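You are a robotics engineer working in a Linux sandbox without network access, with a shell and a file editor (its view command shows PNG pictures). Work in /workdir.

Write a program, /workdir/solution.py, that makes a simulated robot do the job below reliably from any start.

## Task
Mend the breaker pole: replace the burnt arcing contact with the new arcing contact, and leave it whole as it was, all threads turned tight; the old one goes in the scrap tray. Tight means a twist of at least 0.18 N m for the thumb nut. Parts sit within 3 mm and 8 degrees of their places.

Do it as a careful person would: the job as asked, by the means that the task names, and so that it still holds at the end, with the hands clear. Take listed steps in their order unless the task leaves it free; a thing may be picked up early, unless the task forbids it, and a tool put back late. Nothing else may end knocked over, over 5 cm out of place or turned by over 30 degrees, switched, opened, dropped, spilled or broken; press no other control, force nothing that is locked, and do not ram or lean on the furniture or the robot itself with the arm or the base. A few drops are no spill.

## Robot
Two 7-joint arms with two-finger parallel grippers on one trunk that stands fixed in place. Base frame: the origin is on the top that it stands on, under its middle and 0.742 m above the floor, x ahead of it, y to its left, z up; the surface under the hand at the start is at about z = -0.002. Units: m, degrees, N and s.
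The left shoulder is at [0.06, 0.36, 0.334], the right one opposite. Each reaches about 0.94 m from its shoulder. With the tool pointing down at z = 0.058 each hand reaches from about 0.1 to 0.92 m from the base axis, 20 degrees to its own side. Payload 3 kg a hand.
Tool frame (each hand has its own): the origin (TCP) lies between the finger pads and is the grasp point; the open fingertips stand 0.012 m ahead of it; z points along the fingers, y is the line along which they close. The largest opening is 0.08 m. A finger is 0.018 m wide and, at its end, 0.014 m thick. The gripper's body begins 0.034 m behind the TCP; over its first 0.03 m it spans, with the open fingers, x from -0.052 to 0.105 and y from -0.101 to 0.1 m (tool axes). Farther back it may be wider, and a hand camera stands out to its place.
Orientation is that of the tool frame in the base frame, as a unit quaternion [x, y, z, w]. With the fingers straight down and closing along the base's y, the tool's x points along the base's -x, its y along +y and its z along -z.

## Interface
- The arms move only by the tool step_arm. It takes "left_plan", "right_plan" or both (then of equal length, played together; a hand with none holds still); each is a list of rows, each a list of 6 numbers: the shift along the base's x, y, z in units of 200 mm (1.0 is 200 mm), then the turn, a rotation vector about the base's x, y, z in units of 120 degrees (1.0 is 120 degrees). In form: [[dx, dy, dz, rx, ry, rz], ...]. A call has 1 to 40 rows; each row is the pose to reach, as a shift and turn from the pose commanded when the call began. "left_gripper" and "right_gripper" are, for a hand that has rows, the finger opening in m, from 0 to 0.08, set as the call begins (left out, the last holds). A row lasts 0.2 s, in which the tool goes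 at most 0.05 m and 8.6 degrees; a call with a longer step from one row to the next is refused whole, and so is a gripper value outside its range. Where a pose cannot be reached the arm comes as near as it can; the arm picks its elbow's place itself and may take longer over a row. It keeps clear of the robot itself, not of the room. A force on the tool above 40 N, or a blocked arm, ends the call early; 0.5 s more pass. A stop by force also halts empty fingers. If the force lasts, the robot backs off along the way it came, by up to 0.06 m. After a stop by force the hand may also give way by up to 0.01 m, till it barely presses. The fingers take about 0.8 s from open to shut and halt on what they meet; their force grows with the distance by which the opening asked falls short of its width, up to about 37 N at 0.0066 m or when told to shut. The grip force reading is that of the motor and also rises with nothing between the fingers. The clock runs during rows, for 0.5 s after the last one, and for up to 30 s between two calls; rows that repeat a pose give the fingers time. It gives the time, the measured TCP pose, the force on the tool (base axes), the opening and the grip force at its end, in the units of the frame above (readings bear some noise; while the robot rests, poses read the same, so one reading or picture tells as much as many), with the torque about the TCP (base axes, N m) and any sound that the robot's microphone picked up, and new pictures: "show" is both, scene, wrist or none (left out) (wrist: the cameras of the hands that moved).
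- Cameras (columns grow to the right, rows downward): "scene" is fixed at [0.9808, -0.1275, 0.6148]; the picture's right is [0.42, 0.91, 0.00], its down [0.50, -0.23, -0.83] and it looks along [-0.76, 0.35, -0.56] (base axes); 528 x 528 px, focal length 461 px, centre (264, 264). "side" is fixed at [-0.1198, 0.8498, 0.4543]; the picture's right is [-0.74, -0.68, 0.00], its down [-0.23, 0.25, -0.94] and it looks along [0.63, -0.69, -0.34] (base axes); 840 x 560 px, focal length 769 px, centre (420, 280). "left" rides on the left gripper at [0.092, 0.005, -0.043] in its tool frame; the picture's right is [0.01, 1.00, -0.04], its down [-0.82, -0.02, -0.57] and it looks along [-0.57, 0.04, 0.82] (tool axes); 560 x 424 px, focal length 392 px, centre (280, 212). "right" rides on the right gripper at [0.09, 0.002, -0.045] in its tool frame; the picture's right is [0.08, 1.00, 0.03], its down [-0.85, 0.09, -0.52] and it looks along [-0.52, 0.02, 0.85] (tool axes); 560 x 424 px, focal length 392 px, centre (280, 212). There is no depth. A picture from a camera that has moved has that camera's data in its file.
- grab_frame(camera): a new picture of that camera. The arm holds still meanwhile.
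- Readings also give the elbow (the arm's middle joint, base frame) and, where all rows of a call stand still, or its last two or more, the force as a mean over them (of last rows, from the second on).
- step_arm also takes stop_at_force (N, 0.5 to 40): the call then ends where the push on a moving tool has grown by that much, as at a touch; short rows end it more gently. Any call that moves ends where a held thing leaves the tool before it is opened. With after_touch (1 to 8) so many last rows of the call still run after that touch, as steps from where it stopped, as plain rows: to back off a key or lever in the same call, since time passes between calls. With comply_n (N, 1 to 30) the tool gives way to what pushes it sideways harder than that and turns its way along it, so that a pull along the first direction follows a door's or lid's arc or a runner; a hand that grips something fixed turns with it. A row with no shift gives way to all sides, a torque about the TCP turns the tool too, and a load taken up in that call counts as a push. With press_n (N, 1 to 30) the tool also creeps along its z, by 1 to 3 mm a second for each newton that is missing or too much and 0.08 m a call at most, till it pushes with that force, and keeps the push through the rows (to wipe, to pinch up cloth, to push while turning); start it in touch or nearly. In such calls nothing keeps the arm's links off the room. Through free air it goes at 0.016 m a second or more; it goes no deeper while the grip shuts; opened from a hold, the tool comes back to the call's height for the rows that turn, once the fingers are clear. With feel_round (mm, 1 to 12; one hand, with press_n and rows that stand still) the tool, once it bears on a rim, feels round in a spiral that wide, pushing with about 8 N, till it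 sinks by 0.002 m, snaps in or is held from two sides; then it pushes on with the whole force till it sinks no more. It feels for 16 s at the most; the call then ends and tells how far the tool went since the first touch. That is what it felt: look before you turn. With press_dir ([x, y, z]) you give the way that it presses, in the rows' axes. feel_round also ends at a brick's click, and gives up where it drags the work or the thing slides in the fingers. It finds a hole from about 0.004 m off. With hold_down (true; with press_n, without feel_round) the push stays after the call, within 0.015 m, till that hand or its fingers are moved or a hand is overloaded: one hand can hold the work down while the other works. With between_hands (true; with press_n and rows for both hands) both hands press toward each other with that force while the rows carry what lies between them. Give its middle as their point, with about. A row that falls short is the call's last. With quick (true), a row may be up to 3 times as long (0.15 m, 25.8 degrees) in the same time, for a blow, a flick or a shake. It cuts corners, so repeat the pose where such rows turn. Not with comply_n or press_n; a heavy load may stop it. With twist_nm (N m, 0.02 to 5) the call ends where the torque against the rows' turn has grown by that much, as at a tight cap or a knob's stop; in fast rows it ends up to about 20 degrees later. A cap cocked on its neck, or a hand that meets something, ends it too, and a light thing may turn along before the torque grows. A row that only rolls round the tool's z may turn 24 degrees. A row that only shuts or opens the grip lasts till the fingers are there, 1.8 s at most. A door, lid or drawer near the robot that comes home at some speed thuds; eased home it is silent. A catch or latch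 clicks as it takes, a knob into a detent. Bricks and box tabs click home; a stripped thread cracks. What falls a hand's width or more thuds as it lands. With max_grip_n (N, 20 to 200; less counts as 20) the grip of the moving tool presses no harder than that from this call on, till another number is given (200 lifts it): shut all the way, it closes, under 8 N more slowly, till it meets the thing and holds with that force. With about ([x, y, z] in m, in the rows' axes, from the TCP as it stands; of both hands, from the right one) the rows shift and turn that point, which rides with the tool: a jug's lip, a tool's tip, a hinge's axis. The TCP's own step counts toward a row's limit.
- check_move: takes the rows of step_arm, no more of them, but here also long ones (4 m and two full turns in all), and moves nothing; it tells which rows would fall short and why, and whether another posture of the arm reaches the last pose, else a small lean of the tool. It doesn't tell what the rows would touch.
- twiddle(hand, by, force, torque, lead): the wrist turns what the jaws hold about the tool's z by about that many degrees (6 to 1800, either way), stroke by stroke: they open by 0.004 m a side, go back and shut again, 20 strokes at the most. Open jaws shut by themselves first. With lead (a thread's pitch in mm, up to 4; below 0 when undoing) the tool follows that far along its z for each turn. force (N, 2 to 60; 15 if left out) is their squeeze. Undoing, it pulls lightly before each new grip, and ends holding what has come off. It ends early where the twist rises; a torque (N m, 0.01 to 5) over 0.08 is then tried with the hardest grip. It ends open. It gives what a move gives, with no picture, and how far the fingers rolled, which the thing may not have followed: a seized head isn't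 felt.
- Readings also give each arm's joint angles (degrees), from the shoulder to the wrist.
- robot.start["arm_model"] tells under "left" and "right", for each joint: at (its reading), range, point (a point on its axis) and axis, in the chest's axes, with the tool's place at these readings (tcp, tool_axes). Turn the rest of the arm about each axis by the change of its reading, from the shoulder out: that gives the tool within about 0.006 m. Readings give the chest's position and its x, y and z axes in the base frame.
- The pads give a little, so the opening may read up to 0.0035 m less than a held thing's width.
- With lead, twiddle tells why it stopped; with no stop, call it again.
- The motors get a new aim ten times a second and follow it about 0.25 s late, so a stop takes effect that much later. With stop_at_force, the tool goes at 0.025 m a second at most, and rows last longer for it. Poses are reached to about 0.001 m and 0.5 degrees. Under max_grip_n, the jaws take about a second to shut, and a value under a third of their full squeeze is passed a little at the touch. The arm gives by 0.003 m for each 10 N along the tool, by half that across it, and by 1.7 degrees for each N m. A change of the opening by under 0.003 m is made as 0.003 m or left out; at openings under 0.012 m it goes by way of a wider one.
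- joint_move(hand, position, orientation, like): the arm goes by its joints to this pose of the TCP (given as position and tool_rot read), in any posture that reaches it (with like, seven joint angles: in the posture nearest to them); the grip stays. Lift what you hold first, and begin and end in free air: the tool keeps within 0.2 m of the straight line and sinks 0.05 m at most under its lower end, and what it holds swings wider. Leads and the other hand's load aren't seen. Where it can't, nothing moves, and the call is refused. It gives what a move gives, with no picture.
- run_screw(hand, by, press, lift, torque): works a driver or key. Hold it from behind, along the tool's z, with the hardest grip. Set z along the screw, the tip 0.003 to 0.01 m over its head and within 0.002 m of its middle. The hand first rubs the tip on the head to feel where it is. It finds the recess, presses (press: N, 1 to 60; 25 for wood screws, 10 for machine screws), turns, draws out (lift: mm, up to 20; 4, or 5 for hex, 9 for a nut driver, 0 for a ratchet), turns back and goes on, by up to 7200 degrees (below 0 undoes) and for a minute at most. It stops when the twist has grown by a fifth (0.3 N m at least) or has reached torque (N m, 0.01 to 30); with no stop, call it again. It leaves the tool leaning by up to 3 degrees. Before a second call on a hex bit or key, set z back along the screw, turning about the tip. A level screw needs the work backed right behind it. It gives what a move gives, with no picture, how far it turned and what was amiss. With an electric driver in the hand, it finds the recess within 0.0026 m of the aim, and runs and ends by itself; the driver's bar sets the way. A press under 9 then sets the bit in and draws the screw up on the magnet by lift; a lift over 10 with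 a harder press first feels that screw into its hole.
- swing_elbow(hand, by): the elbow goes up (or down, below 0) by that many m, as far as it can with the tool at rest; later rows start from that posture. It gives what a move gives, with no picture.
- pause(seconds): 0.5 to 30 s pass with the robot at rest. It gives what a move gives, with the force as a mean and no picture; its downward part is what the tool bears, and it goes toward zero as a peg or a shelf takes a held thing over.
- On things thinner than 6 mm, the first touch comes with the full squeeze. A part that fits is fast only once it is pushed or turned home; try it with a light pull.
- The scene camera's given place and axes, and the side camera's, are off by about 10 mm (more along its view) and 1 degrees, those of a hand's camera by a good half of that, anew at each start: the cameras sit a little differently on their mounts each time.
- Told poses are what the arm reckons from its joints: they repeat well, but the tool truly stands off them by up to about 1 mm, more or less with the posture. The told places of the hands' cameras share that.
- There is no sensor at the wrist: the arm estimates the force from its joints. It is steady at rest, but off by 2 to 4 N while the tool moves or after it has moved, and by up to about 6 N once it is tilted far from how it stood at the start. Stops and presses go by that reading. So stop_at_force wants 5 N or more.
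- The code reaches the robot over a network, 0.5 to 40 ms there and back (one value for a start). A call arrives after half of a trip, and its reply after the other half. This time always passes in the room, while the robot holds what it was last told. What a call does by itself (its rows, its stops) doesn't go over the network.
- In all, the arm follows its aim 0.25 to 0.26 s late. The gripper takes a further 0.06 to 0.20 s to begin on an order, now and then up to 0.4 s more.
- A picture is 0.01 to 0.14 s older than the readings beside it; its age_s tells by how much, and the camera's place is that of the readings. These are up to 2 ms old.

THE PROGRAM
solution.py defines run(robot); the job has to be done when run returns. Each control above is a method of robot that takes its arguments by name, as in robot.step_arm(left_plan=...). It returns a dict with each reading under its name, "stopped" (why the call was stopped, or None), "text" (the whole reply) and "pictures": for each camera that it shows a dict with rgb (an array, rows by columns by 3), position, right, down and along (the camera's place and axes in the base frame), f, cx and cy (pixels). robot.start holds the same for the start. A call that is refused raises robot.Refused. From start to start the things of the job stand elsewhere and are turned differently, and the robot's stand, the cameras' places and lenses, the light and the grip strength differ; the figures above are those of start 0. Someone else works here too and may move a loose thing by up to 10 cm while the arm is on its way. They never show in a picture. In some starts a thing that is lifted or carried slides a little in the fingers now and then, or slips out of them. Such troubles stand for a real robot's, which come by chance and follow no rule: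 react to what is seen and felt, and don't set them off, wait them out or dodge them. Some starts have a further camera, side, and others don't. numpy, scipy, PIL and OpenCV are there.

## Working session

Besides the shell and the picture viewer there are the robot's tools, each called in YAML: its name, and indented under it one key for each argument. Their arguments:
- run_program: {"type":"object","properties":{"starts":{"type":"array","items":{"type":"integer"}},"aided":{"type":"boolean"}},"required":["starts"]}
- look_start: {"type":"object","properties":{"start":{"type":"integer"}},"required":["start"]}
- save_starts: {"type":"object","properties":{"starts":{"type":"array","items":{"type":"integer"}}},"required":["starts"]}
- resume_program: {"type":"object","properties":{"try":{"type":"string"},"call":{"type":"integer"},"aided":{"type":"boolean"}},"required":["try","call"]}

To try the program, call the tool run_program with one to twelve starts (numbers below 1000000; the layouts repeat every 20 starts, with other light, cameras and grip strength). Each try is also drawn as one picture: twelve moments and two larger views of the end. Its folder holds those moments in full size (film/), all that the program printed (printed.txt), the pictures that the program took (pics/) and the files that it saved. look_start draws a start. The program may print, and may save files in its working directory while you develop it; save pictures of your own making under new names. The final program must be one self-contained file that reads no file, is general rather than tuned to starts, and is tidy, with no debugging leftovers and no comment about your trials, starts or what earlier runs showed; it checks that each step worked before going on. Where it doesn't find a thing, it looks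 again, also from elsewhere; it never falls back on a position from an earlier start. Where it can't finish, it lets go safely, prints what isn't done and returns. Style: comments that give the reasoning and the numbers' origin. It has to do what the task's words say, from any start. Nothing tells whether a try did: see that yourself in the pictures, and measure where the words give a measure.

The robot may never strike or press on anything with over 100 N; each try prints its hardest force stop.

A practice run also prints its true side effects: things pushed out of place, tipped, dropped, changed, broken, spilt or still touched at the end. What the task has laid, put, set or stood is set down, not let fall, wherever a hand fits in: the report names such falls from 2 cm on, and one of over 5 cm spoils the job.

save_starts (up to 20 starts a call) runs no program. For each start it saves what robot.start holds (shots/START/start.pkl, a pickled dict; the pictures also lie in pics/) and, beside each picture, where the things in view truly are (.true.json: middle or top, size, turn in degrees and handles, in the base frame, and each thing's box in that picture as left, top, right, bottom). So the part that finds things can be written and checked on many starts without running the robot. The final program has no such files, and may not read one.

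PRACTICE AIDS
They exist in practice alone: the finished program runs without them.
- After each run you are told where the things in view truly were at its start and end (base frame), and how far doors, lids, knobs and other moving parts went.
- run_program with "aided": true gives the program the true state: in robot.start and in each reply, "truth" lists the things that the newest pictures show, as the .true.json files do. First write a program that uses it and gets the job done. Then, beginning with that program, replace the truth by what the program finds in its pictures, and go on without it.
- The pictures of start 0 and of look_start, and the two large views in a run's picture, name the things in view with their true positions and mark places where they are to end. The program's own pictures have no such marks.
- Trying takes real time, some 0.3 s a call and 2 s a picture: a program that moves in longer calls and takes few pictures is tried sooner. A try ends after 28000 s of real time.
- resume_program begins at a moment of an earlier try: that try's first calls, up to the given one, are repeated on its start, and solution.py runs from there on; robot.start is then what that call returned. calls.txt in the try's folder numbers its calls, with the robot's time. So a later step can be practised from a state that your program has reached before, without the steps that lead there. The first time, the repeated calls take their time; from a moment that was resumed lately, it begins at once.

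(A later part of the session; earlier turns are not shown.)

```bash
cd /workdir && cat src/10_geom.py src/20_shapes.py
```

```text
import contextlib
import copy
import itertools
from functools import cache, cached_property

import cv2
import numpy as np
from scipy.optimize import least_squares
from scipy.spatial.transform import Rotation

MM = 0.001
UP = np.array([0.0, 0.0, 1.0])


def turn(axis, degrees):
    return Rotation.from_euler(axis, degrees, degrees=True).as_matrix()


def spin(rotvec):
    return Rotation.from_rotvec(rotvec).as_matrix()


def wrap(degrees, period=360.0):
    return (degrees + period / 2) % period - period / 2


def ramp(value, zero, one):
    return np.clip((value - zero) / (one - zero), 0, 1)


def unit(v):
    return v / np.maximum(np.linalg.norm(v, axis=-1, keepdims=True), 1e-12)


def angle_between(a, b):
    return np.degrees(Rotation.from_matrix(a @ b.T).magnitude())


class Shape:
    """A thing's form in mm: solids that hide and collide, edges to match, spots of colour.

    The origin is the middle of its foot and y is its long side.
    """

    def __init__(self, repeat=180.0, rests=()):
        self.repeat = repeat  # upright, it looks the same after a turn by so many degrees
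        self.rests = [np.eye(3), *rests]  # the ways it can lie, upright first
        self.solids = []  # (low corner, high corner, round about z?)
        self.edges = np.zeros((0, 3, 3))  # point, direction, way to the darker side or zeros
        self.spots = []  # (point, colour)
        self.grips = []  # (point on its z axis, the TCP's height over it, yaw of the jaws, width)

    def line(self, a, b, step, dark=(0, 0, 0)):
        a, b = np.array(a, float), np.array(b, float)
        n = max(1, round(np.linalg.norm(b - a) / step))
        new = [(a + (b - a) * (i + 0.5) / n, unit(b - a), dark) for i in range(n)]
        self.edges = np.concatenate([self.edges, new])

    def circle(self, centre, radius, count, hole=False):
        for a in np.arange(count) * 2 * np.pi / count:
            out = np.array([np.cos(a), np.sin(a), 0])
            new = (centre + radius * out, np.cross(UP, out), -out * hole)
            self.edges = np.concatenate([self.edges, [new]])

    def patch(self, x, y, z, step, dark=False):
        """A level rectangle that is printed on a face or cut into it."""
        for i, inward in ((0, 1), (1, -1)):
            self.line((x[i], y[0], z), (x[i], y[1], z), step, (inward * dark, 0, 0))
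            self.line((x[0], y[i], z), (x[1], y[i], z), step, (0, inward * dark, 0))

    def outline(self, x, y, z, step):
        for level in z:
            self.patch(x, y, level, step)
        for a, b in itertools.product(x, y):
            self.line((a, b, z[0]), (a, b, z[1]), step)

    def box(self, x, y, z, step=None, drum=False):
        self.solids.append((*np.array([x, y, z], float).T, drum))
        if step:
            self.outline(x, y, z, step)

    @cached_property
    def skin(self):
        """Points all over its solids, at most 15 mm apart, to test for collisions."""
        points = []
        for low, high, drum in self.solids:
            ticks = [np.linspace(a, b, 2 + drum + int((b - a) / 15)) for a, b in zip(low, high)]
            grid = np.array(list(itertools.product(*ticks)))
            grid = grid[((grid == low) | (grid == high)).any(1)]
            if drum:
                axis = (low + high)[:2] / 2
                grid[:, :2] = axis + unit(grid[:, :2] - axis) * (high - low)[0] / 2
            points.append(grid)
        return np.concatenate(points)

    @property
    def height(self):
        return max(high[2] for _, high, _ in self.solids)

    def paint(self, colour, xs, ys, zs):
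        self.spots += [(p, colour) for p in itertools.product(xs, ys, zs)]


def about(half, middle=0.0):
    return middle - half, middle + half


class Pose:
    """A place and a turn; `a @ b` is b, given in a's frame, in the frame that a is given in."""

    def __init__(self, p, R):
        self.p, self.R = np.array(p, float), R

    def __matmul__(self, other):
        return other.moved(self.p + self.R @ other.p - other.p, self.R)

    def moved(self, shift=(0, 0, 0), R=np.eye(3)):
        new = copy.copy(self)
        new.p, new.R = self.p + shift, R @ self.R
        return new

    def raised(self, height):
        return self.moved(height * UP)

    @property
    def inverse(self):
        return Pose(-self.p @ self.R, self.R.T)

    @property
    def yaw(self):
        return np.degrees(np.arctan2(-self.R[0, 1], self.R[1, 1]))

    @property
    def tilt(self):
        return np.degrees(np.arccos(np.clip(self.R[2, 2], -1, 1)))


class Thing(Pose):
    """A shape at a pose."""

    def __init__(self, shape, p, R, scale=1.0):
        super().__init__(p, R)
        self.shape, self.scale = shape, scale

    def at(self, points):
        return self.p + (np.asarray(points, float) * self.scale * MM) @ self.R.T

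    def local(self, points):
        return (points - self.p) @ self.R / (self.scale * MM)

    def part(self, shape, point=(0, 0, 0)):
        """Another shape that sits at this point of it."""
        return Thing(shape, self.at(point), self.R, self.scale)

    def grown(self, factor):
        return Thing(self.shape, self.p, self.R, self.scale * factor)

    @property
    def skin(self):
        return self.at(self.shape.skin)

    @property
    def middle(self):
        """The middle of its edges: the point to look at."""
        return self.at(self.shape.edges[:, 0].mean(0))

    def twins(self):
        """Itself and the poses that it can't be told from; of a round thing, one each 30 degrees."""
        step = max(self.shape.repeat, 30)
        return [self.moved(R=spin(self.R[:, 2] * np.radians(a))) for a in np.arange(0, 360, step)]

    def crossings(self, points, ends, grow):
        """For each solid, grown by so many mm: at which share of their length lines enter and leave it."""
        start = self.local(points)
        ray = self.local(ends) - start + 1e-9
        for low, high, drum in self.shape.solids:
            low, high = low - grow, high + grow
            a, b = (low - start) / ray, (high - start) / ray
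            enter, leave = np.minimum(a, b).max(1), np.maximum(a, b).min(1)
            if drum:
                off, way = (start - (low + high) / 2)[:, :2], ray[:, :2]
                square = (way ** 2).sum(1)
                nearest = -(off * way).sum(1) / square
                room = ((high - low)[0] / 2) ** 2 - ((off + nearest[:, None] * way) ** 2).sum(1)
                half = np.sqrt(np.maximum(room, 0) / square)
                enter, leave = np.maximum(enter, nearest - half), np.minimum(leave, nearest + half)
            yield enter, leave

    def hides(self, points, eye, grow=-0.25):
        """Which points lie behind its solids; shrunk a little so that their own edges show."""
        return np.any([np.maximum(a, 0) < np.minimum(b, 1) for a, b in self.crossings(points, eye, grow)], 0)

    def over(self, points, margin=0.0):
        """How far in m it stands above each point, when widened by the margin; -inf beside it."""
        grow = margin / (self.scale * MM) * np.sqrt(np.maximum(1 - self.R[2] ** 2, 0))
        return np.max([np.where(a < b, b, -np.inf) for a, b in self.crossings(points, points + UP, grow)], 0)


class View:
    """One picture with its camera. `mount` corrects the told camera pose, in its own axes."""

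    def __init__(self, picture, mount, white, fingers):
        self.picture = picture
        self.told_eye = np.array(picture["position"], float)
        self.told_axes = np.array([picture[k] for k in ("right", "down", "along")], float).T
        self.f, self.centre = picture["f"], np.array([picture["cx"], picture["cy"]]) - 0.5
        self.remount(mount)
        self.rgb = cv2.GaussianBlur(np.float32(picture["rgb"]) / np.float32(white), (0, 0), 0.8)
        self.size = np.array(self.rgb.shape[1::-1])
        # Slopes relative to the local brightness read alike in dim and in bright light.
        level = cv2.GaussianBlur(self.rgb.mean(2), (0, 0), 8)[..., None] + 20
        self.slope = [cv2.Sobel(self.rgb, cv2.CV_32F, 1 - i, i) / 8 / level for i in (0, 1)]
        self.fingers = fingers

    @cached_property
    def colours(self):
        """How much each pixel looks like each colour, 0 to 1, from the logs of channel ratios.

        Measured red/green and green/blue: keeper 0.2 and 1.5, copper 0.6 to 0.9 and 0.6 to 1.5,
        tray above 1 in red/green, benches up to 0.25 and 0.45.
        """
        r, g, b = np.log(self.rgb + 5).transpose(2, 0, 1)
        light = self.rgb.mean(2) / np.percentile(self.rgb.mean(2), 65)
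        return {
            "yellow": ramp(g - b, 0.5, 0.8) * ramp(r - g, 0.5, 0.4),
            "copper": ramp(r - g, 0.22, 0.38) * ramp(g - b, 0.1, 0.25),
            "red": ramp(r - g, 0.5, 0.8),
            "grey": ramp(np.hypot(r - g, g - b), 0.35, 0.15) * ramp(light, 0.4, 0.6),
            "plain": ramp(r - g, 0.38, 0.22),
            "dark": ramp(light, 0.85, 0.6),
        }

    @cached_property
    def strokes(self):
        """Eight maps, 0 to 1, of edges whose normals lie at 0, 22.5, ... degrees."""
        gx, gy = self.slope
        xx, xy, yy = (gx * gx).mean(2), (gx * gy).mean(2), (gy * gy).mean(2)
        strength, twice = ramp(np.sqrt(xx + yy), 0.012, 0.05), np.arctan2(2 * xy, xx - yy)
        return [strength * ramp(np.cos(twice - k * np.pi / 4), 0.5, 0.9) for k in range(8)]

    def remount(self, mount):
        self.eye = self.told_eye + self.told_axes @ mount[:3]
        self.axes = self.told_axes @ spin(mount[3:])

    def project(self, points):
        q = (points - self.eye) @ self.axes
        return self.centre + self.f * q[..., :2] / np.maximum(q[..., 2:], 1e-3)

    def on_level(self, pixels, z):
        pixels = np.asarray(pixels, float)
        rays = np.concatenate([(pixels - self.centre) / self.f, np.ones_like(pixels[..., :1])], -1) @ self.axes.T
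        return self.eye + rays * (z - self.eye[2]) / np.minimum(rays[..., 2:], -0.05)

    def shows(self, pixels, rim=3):
        return ((pixels > rim) & (pixels < self.size - 1 - rim)).all(-1)

    def open_to(self, points, things, grow=-0.25):
        """Which points are hidden neither by these things nor by the hand's own fingers."""
        free = ~self.fingers.hides(points, self.eye, grow=2)
        for thing in things:
            free &= ~thing.hides(points, self.eye, grow)
        return free

    def edges_of(self, thing, others=()):
        """The edge samples in sight: points in the shape, pixels, normals, sign of the slope."""
        local, along, dark = thing.shape.edges.transpose(1, 0, 2)
        pixels = self.project(thing.at(local))
        keep = self.shows(pixels) & self.open_to(thing.at(local), [thing, *others])
        local, along, dark, pixels = local[keep], along[keep], dark[keep], pixels[keep]
        normals = unit(self.project(thing.at(local + 0.1 * along)) - pixels)[:, ::-1] * (1, -1)
        darker = ((self.project(thing.at(local + 0.1 * dark)) - pixels) * normals).sum(1)
        return local, pixels, normals, -np.sign(darker.round(6))

    def spots_of(self, thing, others=()):
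        points = thing.at([p for p, _ in thing.shape.spots])
        keep = self.shows(self.project(points)) & self.open_to(points, [thing, *others])
        return points[keep], [colour for (_, colour), k in zip(thing.shape.spots, keep) if k]

    def colour_of(self, thing, colour):
        """The picture's RGB values at the spots of the thing that are of this colour."""
        points, colours = self.spots_of(thing)
        u, v = self.project(points[[c == colour for c in colours]]).round().astype(int).T
        return self.rgb[v, u]

    def match(self, thing, reach, others=()):
        """For each edge sample the picture's edge within `reach` pixels across it."""
        local, pixels, normals, signs = self.edges_of(thing, others)
        if not len(local):
            return local, pixels, normals, signs
        steps = np.arange(-reach - 0.5, reach + 0.6, 0.5)
        slope = 0
        for side in (-1.2, 0, 1.2):
            line = pixels + side * normals[:, ::-1] * (1, -1)
            line = (line[:, None] + steps[:, None] * normals[:, None]).astype(np.float32)
            for i in (0, 1):
                read = cv2.remap(self.slope[i], line[..., 0], line[..., 1], cv2.INTER_CUBIC)
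                slope = slope + read * normals[:, i, None, None] / 3
        strength = np.sqrt((slope ** 2).mean(2)) * (slope.sum(2) * signs[:, None] >= 0)
        before, here, after = strength[:, :-2], strength[:, 1:-1], strength[:, 2:]
        merit = np.sqrt(here) * (here >= before) * (here > after) * np.exp(-0.5 * (steps[1:-1] / reach) ** 2)
        best = np.arange(len(local)), merit.argmax(1)
        bend = np.minimum(before[best] - 2 * here[best] + after[best], -1e-9)
        offset = steps[1:-1][best[1]] + np.clip(0.25 * (before[best] - after[best]) / bend, -0.5, 0.5)
        # The bare bench's grain gives slopes up to about 0.008; real edges 0.02 and more.
        weight = ramp(here[best], 0.008, 0.028) * (merit[best] > 0)
        return local, pixels + offset[:, None] * normals, normals, weight

    def support(self, thing, others=(), least=0.35):
        """0 to 1: the share of its edges that the picture shows in place, times that of its colours.
        It is 0 unless at `least` that share of its near side is in sight."""
        local, _, _, weight = self.match(thing, 1.5, others)
        points, colours = self.spots_of(thing, others)
        facing = (~thing.hides(thing.at(thing.shape.edges[:, 0]), self.eye)).sum()
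        if len(local) <= least * facing:
            return 0.0
        spots = self.project(points).round().astype(int)
        return np.sqrt(weight).mean() * np.mean([self.colours[c][v, u] for c, (u, v) in zip(colours, spots)] or [0.8])

    def busy(self, points, reach):
        """Which of these points have a clear edge within `reach` pixels; the bare bench has none."""
        edges = cv2.dilate(cv2.blur(np.max(self.strokes, 0), (3, 3)), np.ones((2 * reach + 1,) * 2))
        pixels = self.project(points)
        u, v = np.clip(pixels.round(), 0, self.size - 1).astype(int).T
        return self.shows(pixels) & (edges[v, u] > 0.5)


def fit(arrange, x, spread, reaches, extra=None):
    """Fit parameters so that model edges lie on picture edges.

    arrange(x) gives (view, thing, things that may hide it) for each sighting; `spread` is how far
    each parameter may plausibly stray from its first value. The search narrows along `reaches`.
    """
    first, spread = np.array(x, float), np.array(spread, float)
    step = np.zeros(len(first))
    for reach in reaches:
        found = [view.match(thing, reach, others) for view, thing, others in arrange(first + step * spread)]

        def misfit(step):
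            x = first + step * spread
            parts = [step] if extra is None else [step, extra(x)]
            for (view, thing, _), (local, pixels, normals, weight) in zip(arrange(x), found):
                off = ((view.project(thing.at(local)) - pixels) * normals).sum(1)
                parts.append(weight * off / (1 + (off / (0.25 * reach)) ** 2) ** 0.4)
            return np.concatenate(parts)

        step = least_squares(misfit, step, method="lm", max_nfev=8 * (len(step) + 1), xtol=1e-4, ftol=1e-4).x
    arrange(first + step * spread)
    return first + step * spread


def refine(views, thing, others=(), reaches=(5, 3, 2), slide=0.01, rise=0.0, grow=0.0, lean=0.0):
    """The thing shifted and turned on its support till its edges match. Place, height, size and
    lean are free as far as `slide` and `rise` (m), `grow` (share) and `lean` (degrees) allow."""
    def placed(x):
        return thing.moved(x[:3], spin(np.radians(x[3:6]))).grown(1 + x[6])

    spread = np.maximum([slide, slide, rise, lean, lean, 10, grow], 1e-7)
    return placed(fit(lambda x: [(view, placed(x), others) for view in views], np.zeros(7), spread, reaches))


def disc(radius, step):
    grid = np.mgrid[-radius:radius + step / 2:step, -radius:radius + step / 2:step, 0:1].reshape(3, -1).T
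    return grid[np.linalg.norm(grid, axis=1) <= radius]


def search(view, guesses, shifts, step, others=(), tries=8, **freedom):
    """Try each guess at each of the shifts, which lie `step` apart, and refine the likeliest few.

    Gives a list of (support, thing).
    """
    middles = guesses[0].middle + shifts
    inside = view.shows(view.project(middles))
    middles, shifts = middles[inside], shifts[inside]
    if not len(shifts):
        return []
    # Edges are widened by half a grid step, so that no pose between two grid points is missed.
    width = 2 * max(1, round(0.5 * step * view.f / np.linalg.norm(middles - view.eye, axis=1).mean())) + 1
    maps = [cv2.blur(cv2.dilate(m, np.ones((width, width))), (3, 3)) for m in view.strokes]
    maps, names = np.stack(maps + list(view.colours.values())), list(view.colours)
    # Which edges face the camera changes slowly, so it is worked out once for each 9 cm cell.
    cells = np.unique((shifts[:, :2] / 0.09).round(), axis=0, return_inverse=True)[1].ravel()
    ranked = []
    for cell, guess in itertools.product(range(cells.max() + 1), guesses):
        some = shifts[cells == cell]
        there = guess.moved(some.mean(0))
        local, _, normals, _ = view.edges_of(there)
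        spots, colours = view.spots_of(there)
        if len(local) < 0.15 * len(guess.shape.edges) or not colours:
            continue
        thin = slice(None, None, 1 + len(local) // 70)
        layers = (np.arctan2(normals[thin, 1], normals[thin, 0]) * 8 / np.pi).round().astype(int) % 8
        pixels = view.project(np.concatenate([there.at(local[thin]), spots]) + (some - some.mean(0))[:, None])
        u, v = np.clip(pixels.round(), 0, view.size - 1).astype(int).transpose(2, 0, 1)
        hits = maps[np.r_[layers, [8 + names.index(c) for c in colours]], v, u] * view.shows(pixels)
        score = hits[:, :len(layers)].mean(1) * hits[:, len(layers):].mean(1)
        ranked.append((score.max(), guess.moved(some[score.argmax()])))
    ranked.sort(key=lambda entry: -entry[0])
    reaches = (width / 2 + 3, width / 4 + 2, 2.5, 2)
    found = [refine([view], thing, others, reaches, **freedom) for score, thing in ranked[:tries] if score > 0.1]
    return [(view.support(thing, others), thing) for thing in found]


def best(*sightings):
    return max(itertools.chain(*sightings), key=lambda sighting: sighting[0], default=(0.0, None))


def laid(shape, R, scale):
    """A thing that is turned so, with its middle over the origin and its lowest point at z = 0."""
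    thing = Thing(shape, (0, 0, 0), R, scale)
    return thing.moved(-np.r_[thing.middle[:2], thing.skin[:, 2].min()])


def lying(shape, scale, rests):
    """Guesses of a shape that lies in these ways, at each 15 degrees of yaw that look different."""
    return [laid(shape, turn("z", yaw) @ rest, scale)
            for rest in rests for yaw in np.arange(0, shape.repeat if abs(rest[2, 2]) > 0.99 else 360, 15)]


def calibrate(views, pole, top):
    """Fit a hand camera's mount and the pole's pose and size together to pictures of the pole.

    The told mount is off by up to about 13 mm and 1 degree, far more than the fits allow. Views
    from several sides separate that error from the pole's place; `top`, the height of the hood as
    felt, fixes the rest. Gives the mount, the pole and the views that agree with both.
    """
    sightings = []
    for view in views:
        guesses = [pole.moved(z * UP, turn("z", yaw)) for z in np.arange(-24, 25, 6) * MM for yaw in (-2, 2)]
        support, seen = best(search(view, guesses, disc(0.04, 0.002), 0.002, tries=4, rise=0.01, lean=2))
        if support > 0.5:
            local, pixels, _, _ = view.edges_of(seen)
            sightings.append((view, local, pixels))

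    def arrange(x):
        for view, _, _ in sightings:
            view.remount(x[:6])
        there = placed(x)
        return [(view, there, ()) for view, _, _ in sightings]

    def placed(x):
        return pole.moved(x[6:9], turn("z", x[9])).grown(1 + x[10])

    def felt(x):
        return [(placed(x).at((0, 0, pole.shape.height))[2] - top) / (0.02 * MM)]

    def misfit(step):
        pairs = zip(arrange(step * spread), sightings)
        off = [(view.project(there.at(local)) - pixels).ravel() for (view, there, _), (_, local, pixels) in pairs]
        return np.concatenate([step, felt(step * spread), *off])

    spread = np.array([0.01] * 3 + [0.02] * 3 + [0.02] * 3 + [3, 0.05])
    first = least_squares(misfit, np.zeros(11)).x * spread
    x = fit(arrange, first, spread, (4, 2.5, 1.5), felt)
    return x[:6], placed(x), [view for view, _, _ in sightings if view.support(placed(x)) > 0.5]


# The things' forms, measured from hand-camera pictures, in mm for a hood 160 mm long. The pole and
# all its parts share one scale, which is measured anew each time.
BODY_TOP, SOCKET_FLOOR, EAR_TOP, STUD_TOP, HOOD_TOP = 50, 36, 57, 73, 114
STUD_Y = 68


def body_shape():
    shape = Shape(360)
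    shape.box(about(35), about(85), (0, BODY_TOP))
    shape.patch(about(35), about(85), BODY_TOP, 8)
    shape.box(about(27), about(109), (0, 9))  # feet and bolts
    for side in (-1, 1):
        shape.box((35, 77), about(17, 40 * side), (0, 30))  # copper lugs
        shape.patch((30, 77), about(17, 40 * side), 30, 8)
        shape.circle(np.array([63, 40 * side, 30]), 5.3, 12, hole=True)
        shape.box(about(3), about(3, STUD_Y * side), (BODY_TOP, STUD_TOP), drum=True)
        shape.circle(np.array([0, STUD_Y * side, STUD_TOP]), 2.7, 10)
    shape.paint("copper", (55, 71), (-51, -29, 29, 51), [30])
    shape.paint("dark", about(26), (-72, -48, 48, 72), [BODY_TOP])
    return shape


def socket_shape():
    shape = Shape()
    shape.box(about(17), about(22), (BODY_TOP - 1, BODY_TOP))
    shape.patch(about(17), about(22), BODY_TOP, 5)
    shape.patch(about(8.5), about(12.5), BODY_TOP, 3, dark=True)
    shape.paint("copper", about(13), about(17), [BODY_TOP])
    shape.paint("dark", about(4), about(7), [BODY_TOP])
    return shape


def hood_shape(shape=None, foot=0):
    shape = shape or Shape(rests=[turn("y", 90)])
    top, ear = foot + 64, foot + 7
    shape.box(about(27), about(30), (foot, top))
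    shape.box(about(16), about(80), (foot, ear))
    shape.patch(about(26.4), about(29.7), top, 9)  # a little inside the box: the rim is rounded
    shape.patch(about(16), about(80), ear, 8)
    for slot in range(-3, 4):
        shape.patch(about(20.9), about(1.7, 7 * slot), top, 12, dark=True)
    for side in (-1, 1):
        for level, way in ((44, 1), (52, -1)):  # the red stripe
            shape.line((27 * side, -27, foot + level), (27 * side, 27, foot + level), 9, way * UP)
        for y in about(30):
            shape.line((27 * side, y, foot), (27 * side, y, top - 8), 14)
        if not foot:
            shape.circle(np.array([0, STUD_Y * side, ear]), 3.3, 12, hole=True)
    shape.paint("grey", about(23.5), about(26), [top])
    shape.paint("grey", about(8), about(47), [ear])
    shape.paint("red", about(27), about(15), [foot + 48])
    shape.grips = [(42, 6, 0, 60), (42, 6, 90, 54)]
    return shape


def nut_shape():
    # It can also rest on the rims of its collar and its head, on the head's side, and on its top.
    shape = Shape(1, rests=[turn("y", degrees) for degrees in (40, 90, 180)])
    shape.box(about(7), about(7), (0, 5), drum=True)
    shape.box(about(13), about(13), (5, 16), drum=True)
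    shape.circle(0 * UP, 7, 14)
    shape.circle(5 * UP, 12.9, 24)
    shape.circle(16 * UP, 12.9, 24)
    for level in (0, 16):
        shape.circle(level * UP, 3.3, 16, hole=True)
    shape.paint("grey", about(7), about(7), (5, 16))
    shape.grips = [(13, 5.5, 0, 26)]
    return shape


def keeper_shape():
    shape = Shape(rests=[turn("y", 90), turn("x", 90)])
    shape.box(about(15), about(20), (0, 14), 5)
    for level in (0, 14):
        shape.patch(about(5.6), about(8.6), level, 4, dark=True)
    shape.paint("yellow", about(10), about(14), (0, 14))
    shape.paint("yellow", about(15), about(10), [7])
    shape.paint("yellow", about(7), about(20), [7])
    shape.grips = [(11, 4.5, 0, 40), (11, 4.5, 90, 30)]
    return shape


def contact_shape(stem, tip):
    # On its side it rests on the foot's edge and the stem's end, 6 or 8 degrees past level.
    shape = Shape(rests=[turn("y", 96), turn("x", 98)])
    shape.box(about(8), about(12), (0, 14), 4.5)
    shape.box(about(5), about(8), (14, 43))
    shape.box(about(3.5), about(6.5), (43, 48))
    shape.patch(about(5), about(8), 35, 3.5)
    shape.patch(about(3.5), about(6.5), 48, 3.5)
    for x, y in itertools.product(about(5), about(8)):
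        shape.line((x, y, 14), (x, y, 43), 5)
    shape.paint(stem, about(8), about(6), [7])
    shape.paint(stem, [0], about(12), [7])
    shape.paint(stem, about(4), about(10), [14])
    shape.paint(tip, [0], [0], [48])
    for colour, levels in ((stem, (20, 29)), (tip, [40])):
        shape.paint(colour, about(5), [0], levels)
        shape.paint(colour, [0], about(8), levels)
    shape.grips = [(36, 3, 0, 16), (36, 3, 90, 10)]
    return shape


def tray_shape():
    shape = Shape()
    shape.box(about(48), about(62.5), (0, 4))
    for side in (-1, 1):
        shape.box(about(2, 46 * side), about(62.5), (0, 30))
        shape.box(about(48), about(2, 60.5 * side), (0, 30))
        shape.line((48 * side, -50, 30), (48 * side, 50, 30), 8)
        shape.line((-36, 62.5 * side, 30), (36, 62.5 * side, 30), 8)
    shape.paint("red", (-38, 0, 38), (-52, -20, 20, 52), [31])
    return shape


def leaflet_shape():
    """The sheet on its stand; here x runs up the sheet from its foot and z out of it."""
    shape = Shape(360)
    shape.box((0, 285), about(200), (-150, 0))
    shape.line((0, -199, 0), (0, 199, 0), 14)
    for y in about(199):
        shape.line((0, y, 0), (130, y, 0), 14)
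    shape.patch((27, 67), (-168, -69), 0, 12, dark=True)  # the drawing of the pole from above
    shape.paint("dark", (32, 62), (-155, -82), [0])
    shape.paint("dark", [45], (0, 20, 60), [0])
    shape.paint("grey", (14, 100), (-175, -58, 85, 180), [0])
    shape.paint("copper", [76], (-142, -95), [0])
    return shape


def stands_shape():
    """The feet of the arms and of the mast, in the base frame; of the rest the arms keep clear themselves."""
    shape = Shape(360)
    for y in about(360):
        shape.box((-120, 165), about(115, y), (0, 10))
        shape.box((-120, 140), about(90, y), (0, 60))
    shape.box(about(65), about(65), (0, 60), drum=True)
    return shape


@cache
def fingers_shape(opening):
    """The fingers in the tool frame."""
    shape = Shape()
    for side in (-1, 1):
        shape.box(about(9), about(7, side * (opening / MM / 2 + 7)), (-10, 12))
        shape.box(about(11), about(13, side * (opening / MM / 2 + 14)), (-38, -4))
    return shape


def palm_shape():
    """The rest of the hand in the tool frame: its body, the block on its back, camera and wrist."""
    shape = Shape(360)
    shape.box(about(20), about(101), (-45, -34))
    shape.box(about(32), about(101), (-105, -45))
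    shape.box((-52, -32), about(25), (-89, -45))
    shape.box((20, 105), about(25), (-78, -34))
    shape.box(about(55), about(55), (-160, -135), drum=True)
    shape.box(about(125), about(125), (-200, -175), drum=True)  # the wrist's offset may point any way
    return shape


BODY, SOCKET, HOOD, NUT, KEEPER = body_shape(), socket_shape(), hood_shape(), nut_shape(), keeper_shape()
CLOSED_POLE = hood_shape(body_shape(), BODY_TOP)
NEW_CONTACT, BURNT_CONTACT = contact_shape("copper", "plain"), contact_shape("dark", "dark")
TRAY, LEAFLET, STANDS, PALM = tray_shape(), leaflet_shape(), stands_shape(), palm_shape()
LEAFLET_LEAN = turn("y", -60)
```

```bash
cd /workdir && cat src/30_arm.py
```

```text
DOWN = turn("y", 180)
TIP = 12.4 * MM  # shut fingertips touch this far ahead of the TCP
WIDE = 0.08


class Mishap(Exception):
    """A step went wrong in a way that another try may mend."""


class Slip(Mishap):
    """The thing in the hand has left the fingers."""


class Stuck(Exception):
    """The job can't be finished."""


def hand_pose(p, yaw=0.0, pitch=0.0):
    """Fingers down; at a pitch of about 30 degrees it is the camera that looks straight down."""
    return Pose(p, turn("z", yaw) @ turn("y", pitch) @ DOWN)


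def backed(pose, distance):
    return pose.moved(-distance * pose.R[:, 2])


def hand_skin(pose, opening):
    return pose.p + np.concatenate([PALM.skin, fingers_shape(round(opening, 3)).skin]) * MM @ pose.R.T


class Bench(dict):
    """The things that are known to stand on the bench, by name."""

    level = 0.0

    def others(self, *names):
        return [thing for name, thing in self.items() if name not in names]

    def over(self, points, margin=0.0, but=()):
        """How far each point has to rise to be above the bench and all that is within the margin."""
        return np.max([self.level - points[:, 2], *(t.over(points, margin) for t in self.others(*but))], 0)


class Arm:
    def __init__(self, robot, name, bench):
        self.robot, self.name, self.bench = robot, name, bench
        self.side = 1 if name == "left" else -1
        self.shoulder = np.array([0.06, 0.36 * self.side])
        self.mount, self.white = np.zeros(6), np.ones(3)
        self.pole = None  # where this arm, with its own small errors, finds the pole
        self.held = None  # the thing between the fingers, in the tool frame
        self.width = 0.0  # the opening when it was taken
        self.read(robot.start)
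        self.aim = self.pose  # rows count from the commanded pose, which a load parts from the true one

    def read(self, reply):
        self.pose = Pose(reply[self.name + "_position"], Rotation.from_quat(reply[self.name + "_tool_rot"]).as_matrix())
        self.opening, self.force = reply[self.name + "_opening"], np.array(reply[self.name + "_ft_force"])
        self.stopped, self.text = reply.get("stopped") or "", reply.get("text", "")

    @property
    def load(self):
        """A list of what it holds, in the base frame."""
        return [] if self.held is None else [self.pose @ self.held]

    def look(self):
        picture = self.robot.grab_frame(camera=self.name)["pictures"][self.name]
        fingers = Thing(fingers_shape(round(self.opening, 3)), self.pose.p, self.pose.R)
        return View(picture, self.mount, self.white, fingers)

    def rows(self, poses):
        rows, turned = [], np.zeros(3)
        for pose in poses:
            short = Rotation.from_matrix(pose.R @ self.aim.R.T).as_rotvec(degrees=True)
            turned = min((short, short - 360 * unit(short)), key=lambda v: np.linalg.norm(v - turned))
            rows.append(np.r_[(pose.p - self.aim.p) / 0.2, turned / 120].tolist())
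        return {self.name + "_plan": rows}

    def play(self, poses, opening=None, **options):
        """Go through the poses, one a row. Tells whether it got to the end without a stop."""
        if opening is not None:
            options[self.name + "_gripper"] = float(min(opening, WIDE))
        for i in range(0, len(poses), 20):  # 20 rows turn by less than half a turn
            try:
                self.read(self.robot.step_arm(**self.rows(poses[i:i + 20]), **options))
            except self.robot.Refused as refusal:
                raise Mishap(f"a move was refused: {refusal}") from refusal
            self.aim = self.pose if self.stopped or "out of reach" in self.text else poses[i:i + 20][-1]
            if self.held is not None and ("left the tool" in self.stopped or self.opening < self.width - 4 * MM):
                raise Slip("it slipped out of the fingers")
            if self.stopped:
                return False
        return True

    def toward(self, pose, step, degrees):
        shift, turned = pose.p - self.aim.p, Rotation.from_matrix(pose.R @ self.aim.R.T).as_rotvec()
        count = int(max(np.linalg.norm(shift) / step, np.degrees(np.linalg.norm(turned)) / degrees)) + 1
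        return [self.aim.moved(shift * t, spin(turned * t)) for t in np.arange(1, count + 1) / count]

    def line(self, pose, step=0.03, rest=0, **options):
        return self.play(self.toward(pose, step, 8.4) + [pose] * rest, **options)

    def stroke(self, opening, pose):
        """Shut or open the fingers, in a row of its own that waits for them, then roll to the pose."""
        self.play([self.aim, *self.toward(pose, 0.01, 18)], opening)

    def grip(self, opening):
        self.play([self.aim], opening)

    def touch(self, pose, step=1.5 * MM):
        """Go slowly toward the pose; tells whether something was in the way. The force reading
        wanders by up to 4 N, so 7 N is the lightest touch that is sure."""
        return not self.line(pose, step, rest=1, stop_at_force=7)

    def settle(self, pose):
        """In free air: joint friction leaves the tool up to 1 mm off, and nudges take most of that away."""
        for _ in range(4):
            if np.linalg.norm((pose.p - self.pose.p)[:2]) < 0.35 * MM and angle_between(pose.R, self.pose.R) < 0.3:
                break
            self.aim = self.pose
            self.line(pose, rest=1)

    def roll(self, pose):
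        """The middle of the yaws that the wrist covers at this place, and the pose's yaw from that."""
        x, y = pose.p[:2] - self.shoulder
        middle = np.degrees(np.arctan2(y, x)) - 45 * self.side
        return middle, wrap(pose.yaw - middle)

    def strain(self, pose):
        """0 well within reach, 1 at its limit. The wrist, 0.21 m behind the TCP, gets from 0.30 to
        0.78 m from its shoulder, to 0.175 m from the other one, and rolls 164 degrees each way."""
        wrist = (pose.p - 0.21 * pose.R[:, 2])[:2]
        own, other = np.linalg.norm(wrist - self.shoulder * [(1, 1), (1, -1)], axis=1)
        return max(0, (0.35 - own) / 0.06, (own - 0.73) / 0.06, (0.26 - other) / 0.085,
                   (abs(self.roll(pose)[1]) - 135) / 25)

    def above(self, pose):
        """The pose raised till it is safe at speed: 15 mm from all that is known, and above the
        tallest loose thing, wherever someone may have put it."""
        points = np.concatenate([hand_skin(pose, self.opening), *([(pose @ self.held).skin] if self.held else [])])
        known, unknown = self.bench.over(points, 0.015).max() + 0.015, self.bench.level + 0.08 - points[:, 2].min()
        return pose.raised(max(known, unknown, 0))

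    def across(self, start, end):
        """Poses from start to end, bent round the shoulder and turning the way that the wrist allows."""
        yaws = np.array([sum(self.roll(pose)) for pose in (start, end)])
        leans = np.array([Rotation.from_matrix(turn("z", -q.yaw) @ q.R @ DOWN).as_rotvec() for q in (start, end)])
        degrees = abs(yaws[1] - yaws[0]) + np.degrees(np.linalg.norm(leans[1] - leans[0]))
        count = int(max(np.linalg.norm(end.p - start.p) / 0.025, degrees / 8)) + 1
        nearest = min(0.34, *(np.linalg.norm(pose.p[:2] - self.shoulder) for pose in (start, end)))
        poses = []
        for t in np.arange(count + 1) / count:
            share = np.array([1 - t, t])
            p = share @ [start.p, end.p]
            p[:2] = self.shoulder + unit(p[:2] - self.shoulder) * max(np.linalg.norm(p[:2] - self.shoulder), nearest)
            poses.append(Pose(p, turn("z", share @ yaws) @ spin(share @ leans) @ DOWN))
        return poses

    def route(self, start, end):
        """The way from above the start to above the end, as low as is safe."""
        poses = self.across(self.above(start), self.above(end))
        needed = np.array([self.above(pose).p[2] for pose in poses])
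        # It is up one row before an obstacle, and climbs by no more than 25 mm a row.
        apart = abs(np.arange(len(poses)) - np.arange(len(poses))[:, None])
        heights = (needed - 0.025 * np.maximum(apart - 1, 0)).max(1)
        return [pose.raised(height - pose.p[2]) for pose, height in zip(poses, heights)]

    def reaches(self, *stops):
        poses = []
        for start, end in zip((self.aim, *stops), stops):
            route = self.route(start, end)
            poses += [*route[:-1:len(route) // 8 + 1], route[-1], end]
        try:
            return "fall short" not in self.robot.check_move(**self.rows(poses))["text"]
        except self.robot.Refused:
            return False

    def travel(self, pose, opening=None):
        """Up, across and down to the pose; the last part, among the things, gently."""
        self.aim = self.pose
        if opening is not None and abs(min(opening, WIDE) - self.opening) > 2 * MM:
            self.line(self.above(self.aim))
            self.grip(opening)
        route = self.route(self.aim, pose)
        low = self.above(pose)
        if not (self.line(route[0]) and self.play(route[1:]) and self.near(route[-1], 0.015)):
            raise Mishap(f"the {self.name} arm didn't get across")
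        self.line(low, rest=2)
        if low.p[2] > pose.p[2] and self.near(low, 0.015):
            self.touch(pose, 4 * MM)
        if not self.near(pose, 0.015):
            raise Mishap(f"the {self.name} arm didn't get down")

    def near(self, pose, distance):
        return np.linalg.norm(pose.p - self.pose.p) < distance and angle_between(pose.R, self.pose.R) < 5
```

```bash
cd /workdir && sed -n 1,330p src/40_job.py
```

```text
HOVER = 0.06  # from this far behind its grasp a thing is in the middle of the hand camera's picture
SEEN = 0.62  # support from which a close look counts as a sighting
THREAD = 6 * MM  # six turns of 1 mm
SWING = 25  # degrees each way that the hand can roll beside the hood, with 7 to spare
LEAD = 2 * SWING / 360 * MM  # a nut's travel in one stroke
PARTS = {  # shape, seat on the pole, yaw (that of the nuts puts the hand's camera outward), depth of the fit
    "left nut": (NUT, (0, STUD_Y, EAR_TOP), -90, 16),
    "right nut": (NUT, (0, -STUD_Y, EAR_TOP), 90, 16),
    "hood": (HOOD, (0, 0, BODY_TOP), 0, 23),
    "keeper": (KEEPER, (0, 0, BODY_TOP), 0, 34),
    "burnt contact": (BURNT_CONTACT, (0, 0, SOCKET_FLOOR), 0, 14),
    "new contact": (NEW_CONTACT, (0, 0, SOCKET_FLOOR), 0, 14),
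}


class Workplace:
    """The two arms and what they have found out about the bench."""

    def __init__(self, robot):
        self.robot = robot
        self.bench = Bench(stands=Thing(STANDS, (0, 0, 0), np.eye(3)))
        self.right, self.left = self.arms = [Arm(robot, name, self.bench) for name in ("right", "left")]
        self.arm = self.right

    def note(self, *what):
        pass

    def seat(self, name):
        shape, point, yaw, _ = PARTS[name]
        return self.bench["pole"].part(shape, point).moved(R=turn("z", yaw))

    def seated(self, name):
        """Whether it is in or on its seat, though perhaps not home."""
        thing = self.bench[name]
        return name in PARTS and np.linalg.norm((thing.p - self.seat(name).p) * (1, 1, 0.3)) < 4 * MM and thing.tilt < 8

    def rest(self, arm):
        arm.travel(hand_pose((0.38, 0.62 * arm.side, 0.42), -45 * arm.side))

    def use(self, arm):
        """One arm works while the other waits aside."""
        if arm is not self.arm:
            self.rest(self.arm)
            self.arm = arm
            if arm.pole is not None:
                self.align_bench()

    def align_bench(self):
        """The arms disagree by up to 1 mm on where things are; go by the one at work."""
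        shift = self.arm.pole.p - self.bench["pole"].p
        self.bench.update({name: thing.moved(shift) for name, thing in self.bench.items()})
        self.bench.level = self.arm.pole.p[2]

    def survey(self):
        for arm in self.arms:  # the hands may start just behind the leaflet, whose top is below 0.3 m
            arm.line(arm.aim.raised(0.40 - arm.aim.p[2]))
        self.rest(self.left)
        views = self.find_fixtures()
        self.calibrate(views)
        pole = self.right.pole
        self.bench["pole"], self.bench.level = pole, pole.p[2]
        views = [View(view.picture, self.right.mount, self.right.white, view.fingers) for view in views]
        if "leaflet" in self.bench:
            leaflet = self.bench["leaflet"].raised(pole.p[2])
            found = [search(view, [leaflet], disc(0.03, 0.004), 0.004, [pole], grow=0.1) for view in views]
            self.bench["leaflet"] = best([(SEEN, leaflet)], *found)[1]
        for name, thing in (("tray", Thing(TRAY, pole.p, pole.R)), ("new contact", pole.part(NEW_CONTACT))):
            self.bench[name] = thing
            support, seen = best(*(self.scan(view, name, thing.shape.rests[:1], on_top=False) for view in views))
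            self.bench[name] = seen or thing
            if support < SEEN:
                self.hunt(name)
        self.use(self.left)
        self.calibrate([])
        self.bench["pole"] = pole.part(BODY)
        self.bench.update({name: self.seat(name) for name in PARTS if name != "new contact"})
        self.align_bench()

    def find_fixtures(self):
        """Find the pole, and the leaflet that the hands must keep off, from a safe height."""
        poles = [laid(CLOSED_POLE, turn("z", yaw), scale)
                 for yaw in range(-24, 25, 6) for scale in (0.9, 0.97, 1.04, 1.11)]
        leaflets = [Thing(LEAFLET, (0, 0, 0), turn("z", yaw) @ LEAFLET_LEAN, scale)
                    for yaw in range(-40, 41, 4) for scale in (0.97, 1.04, 1.11)]
        views, found = [], {"pole": [], "leaflet": []}
        for x, y in itertools.product((0.36, 0.48), (-0.25, 0, 0.22)):
            self.arm.travel(hand_pose((x, y, 0.40), pitch=25))
            view = self.arm.look()
            views.append(view)
            for name, guesses, radius, step in (("pole", poles, 0.22, 0.008), ("leaflet", leaflets, 0.36, 0.012)):
                found[name] += search(view, guesses, view.on_level(view.centre, 0) + disc(radius, step), step, grow=0.1)
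            if len(views) >= 3 and all(best(sightings)[0] > 0.72 for sightings in found.values()):
                break
        self.bench.update({name: best(sightings)[1] for name, sightings in found.items() if best(sightings)[0] > 0.5})
        if "pole" not in self.bench:
            raise Stuck("the pole can't be found")
        return views

    def calibrate(self, views):
        arm, pole, views = self.arm, self.bench["pole"], list(views)
        top = pole.at((0, 0, HOOD_TOP))
        for x, y, z, yaw, pitch in ((-0.02, 0, 0.11, 0, 0), (0.05, 0, 0.06, 0, 25), (0, 0.02, 0.06, 85, 0),
                                    (0, 0, 0.07, 170, 0), (0, 0.02, 0.05, 45, 0), (0, 0, 0.05, 0, 0)):
            arm.travel(arm.above(hand_pose(top + (x, y * arm.side, z), pole.yaw - yaw * arm.side, pitch)))
            views.append(arm.look())
        arm.grip(0)
        if not arm.touch(hand_pose(top - 0.02 * UP, pole.yaw), 1.2 * MM):
            raise Stuck("the hood isn't where it was seen")
        height = arm.pose.p[2] - TIP
        arm.line(arm.aim.raised(0.04))
        arm.mount, arm.pole, agreeing = calibrate(views, pole, height)
        if len(agreeing) < 5:
            raise Stuck(f"the {arm.name} camera's pictures of the pole don't agree")
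        greys = np.concatenate([view.colour_of(arm.pole, "grey") for view in agreeing])
        arm.white = np.median(greys / greys.mean(1, keepdims=True), 0)

    def hiders(self, name):
        return self.bench.others(name) + self.arm.load

    def scan(self, view, name, rests, on_top=True, radius=0.4):
        """Search a picture for the thing, lying in these ways on the bench or on other things."""
        thing = self.bench[name]
        step = 0.006 if thing.shape in (TRAY, HOOD) else 0.003
        places = view.on_level(view.centre, 0) + disc(radius, step)
        places = places[self.bench.over(places) == self.bench.over(places, but=["leaflet"])]
        places[:, 2] = self.bench.over(places, but=[name])
        middles = places + 0.015 * UP
        keep = view.open_to(middles, self.hiders(name)) & (on_top | (places[:, 2] == self.bench.level))
        if thing.shape is not TRAY:
            keep &= view.busy(middles, 20)
        return search(view, lying(thing.shape, thing.scale, rests), places[keep], step, self.hiders(name),
                      tries=6, grow=0.05 * (thing.shape is TRAY))

    def record(self, name, seen):
        self.bench[name] = min(seen.twins(), key=lambda twin: angle_between(twin.R, self.bench[name].R))

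    def sight(self, name, view):
        """Whether the picture shows the thing about where it should be; its pose is corrected."""
        thing = self.bench[name]
        if self.seated(name):  # it can only be higher or lower
            guesses, shifts = [thing.raised(z * MM) for z in range(-6, 7, 2)], disc(0, 1)
            freedom = {"slide": 0.1 * MM, "rise": 2 * MM}
        else:
            guesses, shifts = [thing.moved(R=turn("z", yaw)) for yaw in (-10, 0, 10)], disc(0.012, 0.002)
            freedom = {"grow": 0.05 * (thing.shape is TRAY)}
        support, seen = best(search(view, guesses, shifts, 0.002, self.hiders(name), tries=3, **freedom))
        self.note(name, view, support, seen)
        if support >= SEEN:
            self.record(name, thing.moved(seen.p - thing.p) if thing.shape is NUT and thing.tilt < 8 else seen)
        return support >= SEEN

    def pictures_of(self, point, distance, count):
        """Up to so many pictures of a point from different sides, by whichever arm gets there."""
        views = []
        for arm in [self.arm] if self.arm.held else sorted(self.arms, key=lambda arm: arm is not self.arm):
            middle = arm.roll(hand_pose(point))[0]
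            for yaw in (-100, 0, 100, 50, -50) if count > 1 else (0, 50, -50, 100, -100):
                for pitch in (10, 30, -10, 50):
                    # The camera's line of sight, from its nominal mount in the tool frame.
                    pose = hand_pose(point, middle + yaw, pitch)
                    pose = pose.moved(-pose.R @ (np.array([0.091, 0, -0.044]) + distance * np.array([-0.5, 0, 0.87])))
                    pose = arm.above(pose)
                    if len(views) < count and arm.strain(pose) < 0.8:
                        self.use(arm)
                        if arm.reaches(pose):
                            arm.travel(pose, None if arm.held else WIDE)
                            views.append(arm.look())
                            break
            if len(views) >= min(count, 2):
                break
        return views

    def inspect(self, name, point):
        """Look at a place from three sides; the thing is there if one pose explains two pictures."""
        views, shape = self.pictures_of(point, 0.22, 3), self.bench[name].shape
        hiders, found = self.hiders(name), []

        def rated(thing, doubt):
            return np.mean(sorted([0, 0, *(view.support(thing, hiders) for view in views)])[-2:]) - doubt, thing

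        # A thing that fell may lean on another at any angle. That is rare, so it is tried last.
        leaning = [turn("y", tilt) @ turn("z", way) for tilt in (22, 45, 68, 120) for way in np.arange(0, shape.repeat, 45)]
        for rests, radius in ((shape.rests, 0.16), (leaning, 0.09)):
            for view in views:
                for _, thing in sorted(self.scan(view, name, rests, radius=radius), key=lambda s: -s[0])[:3]:
                    found.append(rated(refine(views, thing, hiders), 0))
                    if shape is not TRAY:
                        # One picture leaves the distance open: try others along the line of sight.
                        ray = unit(view.eye - thing.middle)
                        thing = best(rated(thing.moved(ray * d * MM), 0) for d in np.arange(-30, 45, 1.5))[1]
                        found.append(rated(refine(views, thing, hiders, rise=0.005), 0.03))
                        found.append(rated(refine(views, thing, hiders, (7, 5, 3, 2), rise=0.005, lean=10), 0.07))
                if best(found)[0] > 0.8:
                    break
            if best(found)[0] > 0.72:
                break
        support, seen = best(found)
        for view in views:
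            self.note(name, view, support, seen, "inspect")
        if support >= SEEN:
            self.record(name, seen)
        return support >= SEEN

    def hunt(self, name):
        """Find a thing that isn't where it was: first near there, then all over the bench."""
        last = self.bench[name].middle
        if self.inspect(name, last):
            return
        points = [np.array([x, y, 0]) for x in (0.22, 0.44) for y in (-0.4, -0.2, 0, 0.2, 0.4)]
        for point in sorted(points, key=lambda point: np.linalg.norm(point - last)):
            for view in self.pictures_of(point, 0.36, 1):
                support, seen = best(self.scan(view, name, self.bench[name].shape.rests))
                self.note(name, view, support, seen, "wide")
                if support > 0.45 and self.inspect(name, seen.middle):
                    return
        raise Stuck(f"the {name} can't be found")


class Handling(Workplace):
    """Taking things up and setting them down."""

    def __init__(self, robot):
        super().__init__(robot)
        self.gap = 0.0  # how much wider than the thing in the hand the fingers have room to open
        self.shunned = []  # places where something was in the way

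    def thing(self, name):
        return self.bench.get(name) or self.arm.load[0]

    def free_spots(self, name):
        """Rated places to put the thing, clear of the others, and as upright as one move can make it."""
        thing, spots = self.thing(name), []
        grid = np.mgrid[0.2:0.57:0.03, -0.42:0.43:0.03, 0:1].reshape(3, -1).T + self.bench.level * UP
        grid = np.array([p for p in grid if all(np.linalg.norm(p - q) > 0.08 for q in self.shunned)])
        owner = self.left if name == "left nut" else self.right  # the arm that will fetch it
        strains = np.array([owner.strain(hand_pose(p, owner.roll(hand_pose(p))[0])) for p in grid])
        axis = unit(np.cross(thing.R[:, 2], UP) + 1e-3 * thing.R[:, 1])
        # The wrist can tip a thing by 66 or 82 degrees; from up to 25 degrees it drops upright itself.
        for tip in {min(thing.tilt, most) for most in (8, 66, 82)} - {8} | ({0} if thing.tilt > 8 else set()):
            R = turn("z", thing.yaw) if tip == thing.tilt else spin(axis * np.radians(tip)) @ thing.R
            for yaw in (0, -45, 45) if thing.tilt < 8 else range(0, 360, 45):
                there = laid(thing.shape, turn("z", yaw) @ R, thing.scale)
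                points = (grid[:, None] + np.unique(there.skin.round(2) * (1, 1, 0), axis=0) + MM * UP).reshape(-1, 3)
                crowded = [(self.bench.over(points, margin, [name]) > 0).reshape(len(grid), -1).any(1)
                           for margin in (0.03, 0.05, 0.08)]
                costs = (200 * np.linalg.norm(grid - thing.p, axis=1) + 30 * crowded[1] + 15 * crowded[2]
                         + 60 * np.minimum(strains, 1.5) ** 2 + 10 * max(thing.tilt - tip - 15, 0))
                spots += [(cost, there.moved(p)) for cost, p in zip(costs[~crowded[0]], grid[~crowded[0]])]
        return spots

    def grasps(self, name):
        """Rated ways to take it: (cost, the thing as one of its twins, tool pose, width)."""
        thing = self.bench[name]
        for twin, (point, lift, yaw, width) in itertools.product(thing.twins(), thing.shape.grips):
            jaws = twin.R @ turn("z", yaw)[:, 1]
            down = unit(jaws * jaws[2] - UP)
            # Pitched one way the hand's back meets the bench at 50 degrees, the other way its camera at 22.
            for pitch in (0, -19, 19, 47, -35) if abs(jaws[2]) < 0.7 else ():
                R = spin(jaws * np.radians(pitch)) @ np.c_[np.cross(jaws, down), jaws, down]
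                take = Pose(twin.at(point * UP) + lift * thing.scale * MM * UP, R)
                tips = Thing(fingers_shape(round(width * MM, 3)), take.p, take.R).skin[:, 2].min()
                take = take.raised(np.clip(thing.skin[:, 2].min() + 1.5 * MM - tips, 0, 9 * MM))
                yield 3 * (180 - take.tilt) + yaw / 3, twin, take, width * thing.scale * MM

    def plan(self, name, goals):
        """The easiest way to get the thing to one of the rated goals: (take, put, width), or None.
        The arm that does it is made the one at work."""
        def fits(pose, opening):
            return self.bench.over(hand_skin(pose, opening), margin, [name]).max() < -0.3 * MM

        holding = self.arm.held is not None
        for margin, gap in ((0.008, 0.016), (0.002, 0.008)):
            if holding:
                takes = [(0, self.thing(name), self.arm.pose, self.arm.width)]
            else:
                takes = [t for t in self.grasps(name) if fits(t[2], t[3] + gap) and fits(backed(t[2], HOVER), t[3] + gap)]
            options = []
            for (cost, twin, take, width), arm in itertools.product(takes, [self.arm] if holding else self.arms):
                grasp, strain = twin.inverse @ take, 0 if holding else arm.strain(take)
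                for extra, goal in goals if strain < 1 else ():
                    put = goal @ grasp
                    if put.tilt > 130 and arm.strain(put) < 1:
                        extra += 100 * max(strain, arm.strain(put)) ** 2 + abs(wrap(put.yaw - take.yaw)) / 8
                        extra += 180 - put.tilt + 15 * (arm is not self.arm)
                        options.append((cost + extra, arm, twin, take, put, width))
            refused = []
            for _, arm, twin, take, put, width in sorted(options, key=lambda option: option[0])[:3000]:
                if refused.count((arm, take)) < (8 if holding else 2) and fits(put, width + gap):
                    self.use(arm)
                    if arm.reaches(put) if holding else arm.reaches(backed(take, HOVER), take, put):
                        if not holding:
                            self.bench[name] = self.bench[name].moved(R=twin.R @ self.bench[name].R.T)
                        self.gap = gap
                        return take, put, width
                    refused.append((arm, take))
        return None

    def pick(self, name, take, width):
        arm, expected = self.arm, self.bench[name]
        arm.travel(backed(take, HOVER), width + self.gap)
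        if not self.sight(name, arm.look()):
            raise Mishap("it isn't where it was")
        thing, seated = self.bench[name], self.seated(name)
        grasp = expected.inverse @ take
        take = thing @ grasp
        if arm.touch(take, 4 * MM) and arm.touch(take):  # a false alarm doesn't come twice
            arm.line(backed(arm.aim, 0.03))
            raise Mishap("something was in the fingers' way")
        arm.settle(take)
        if seated and thing.shape is NUT:
            offset = self.unscrew(name, take, width)
        else:
            offset = (take.p - arm.pose.p) @ take.R
            arm.grip(0)
        if abs(arm.opening - width) > 3.5 * MM:
            arm.grip(max(width, arm.opening) + self.gap)
            raise Mishap("the fingers didn't close on it")
        # The pads centre the thing between them, so only the error along them stays.
        arm.held, arm.width = (take.inverse @ self.bench.pop(name)).moved(offset * (1, 0, 1)), arm.opening
        self.carried = name
        if seated:  # slowly out of its fit; the keeper's snap takes up to 25 N
            if not arm.line(arm.aim.raised((PARTS[name][3] + 6) * MM), 2 * MM):
                self.release(name, thing)
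                raise Mishap("it didn't come off")

    def unscrew(self, name, take, width):
        """Turn the nut off in short strokes; gives how far it then sits from where it should in the hand."""
        arm, top = self.arm, take.raised(self.seat(name).p[2] + THREAD - self.bench[name].p[2])
```

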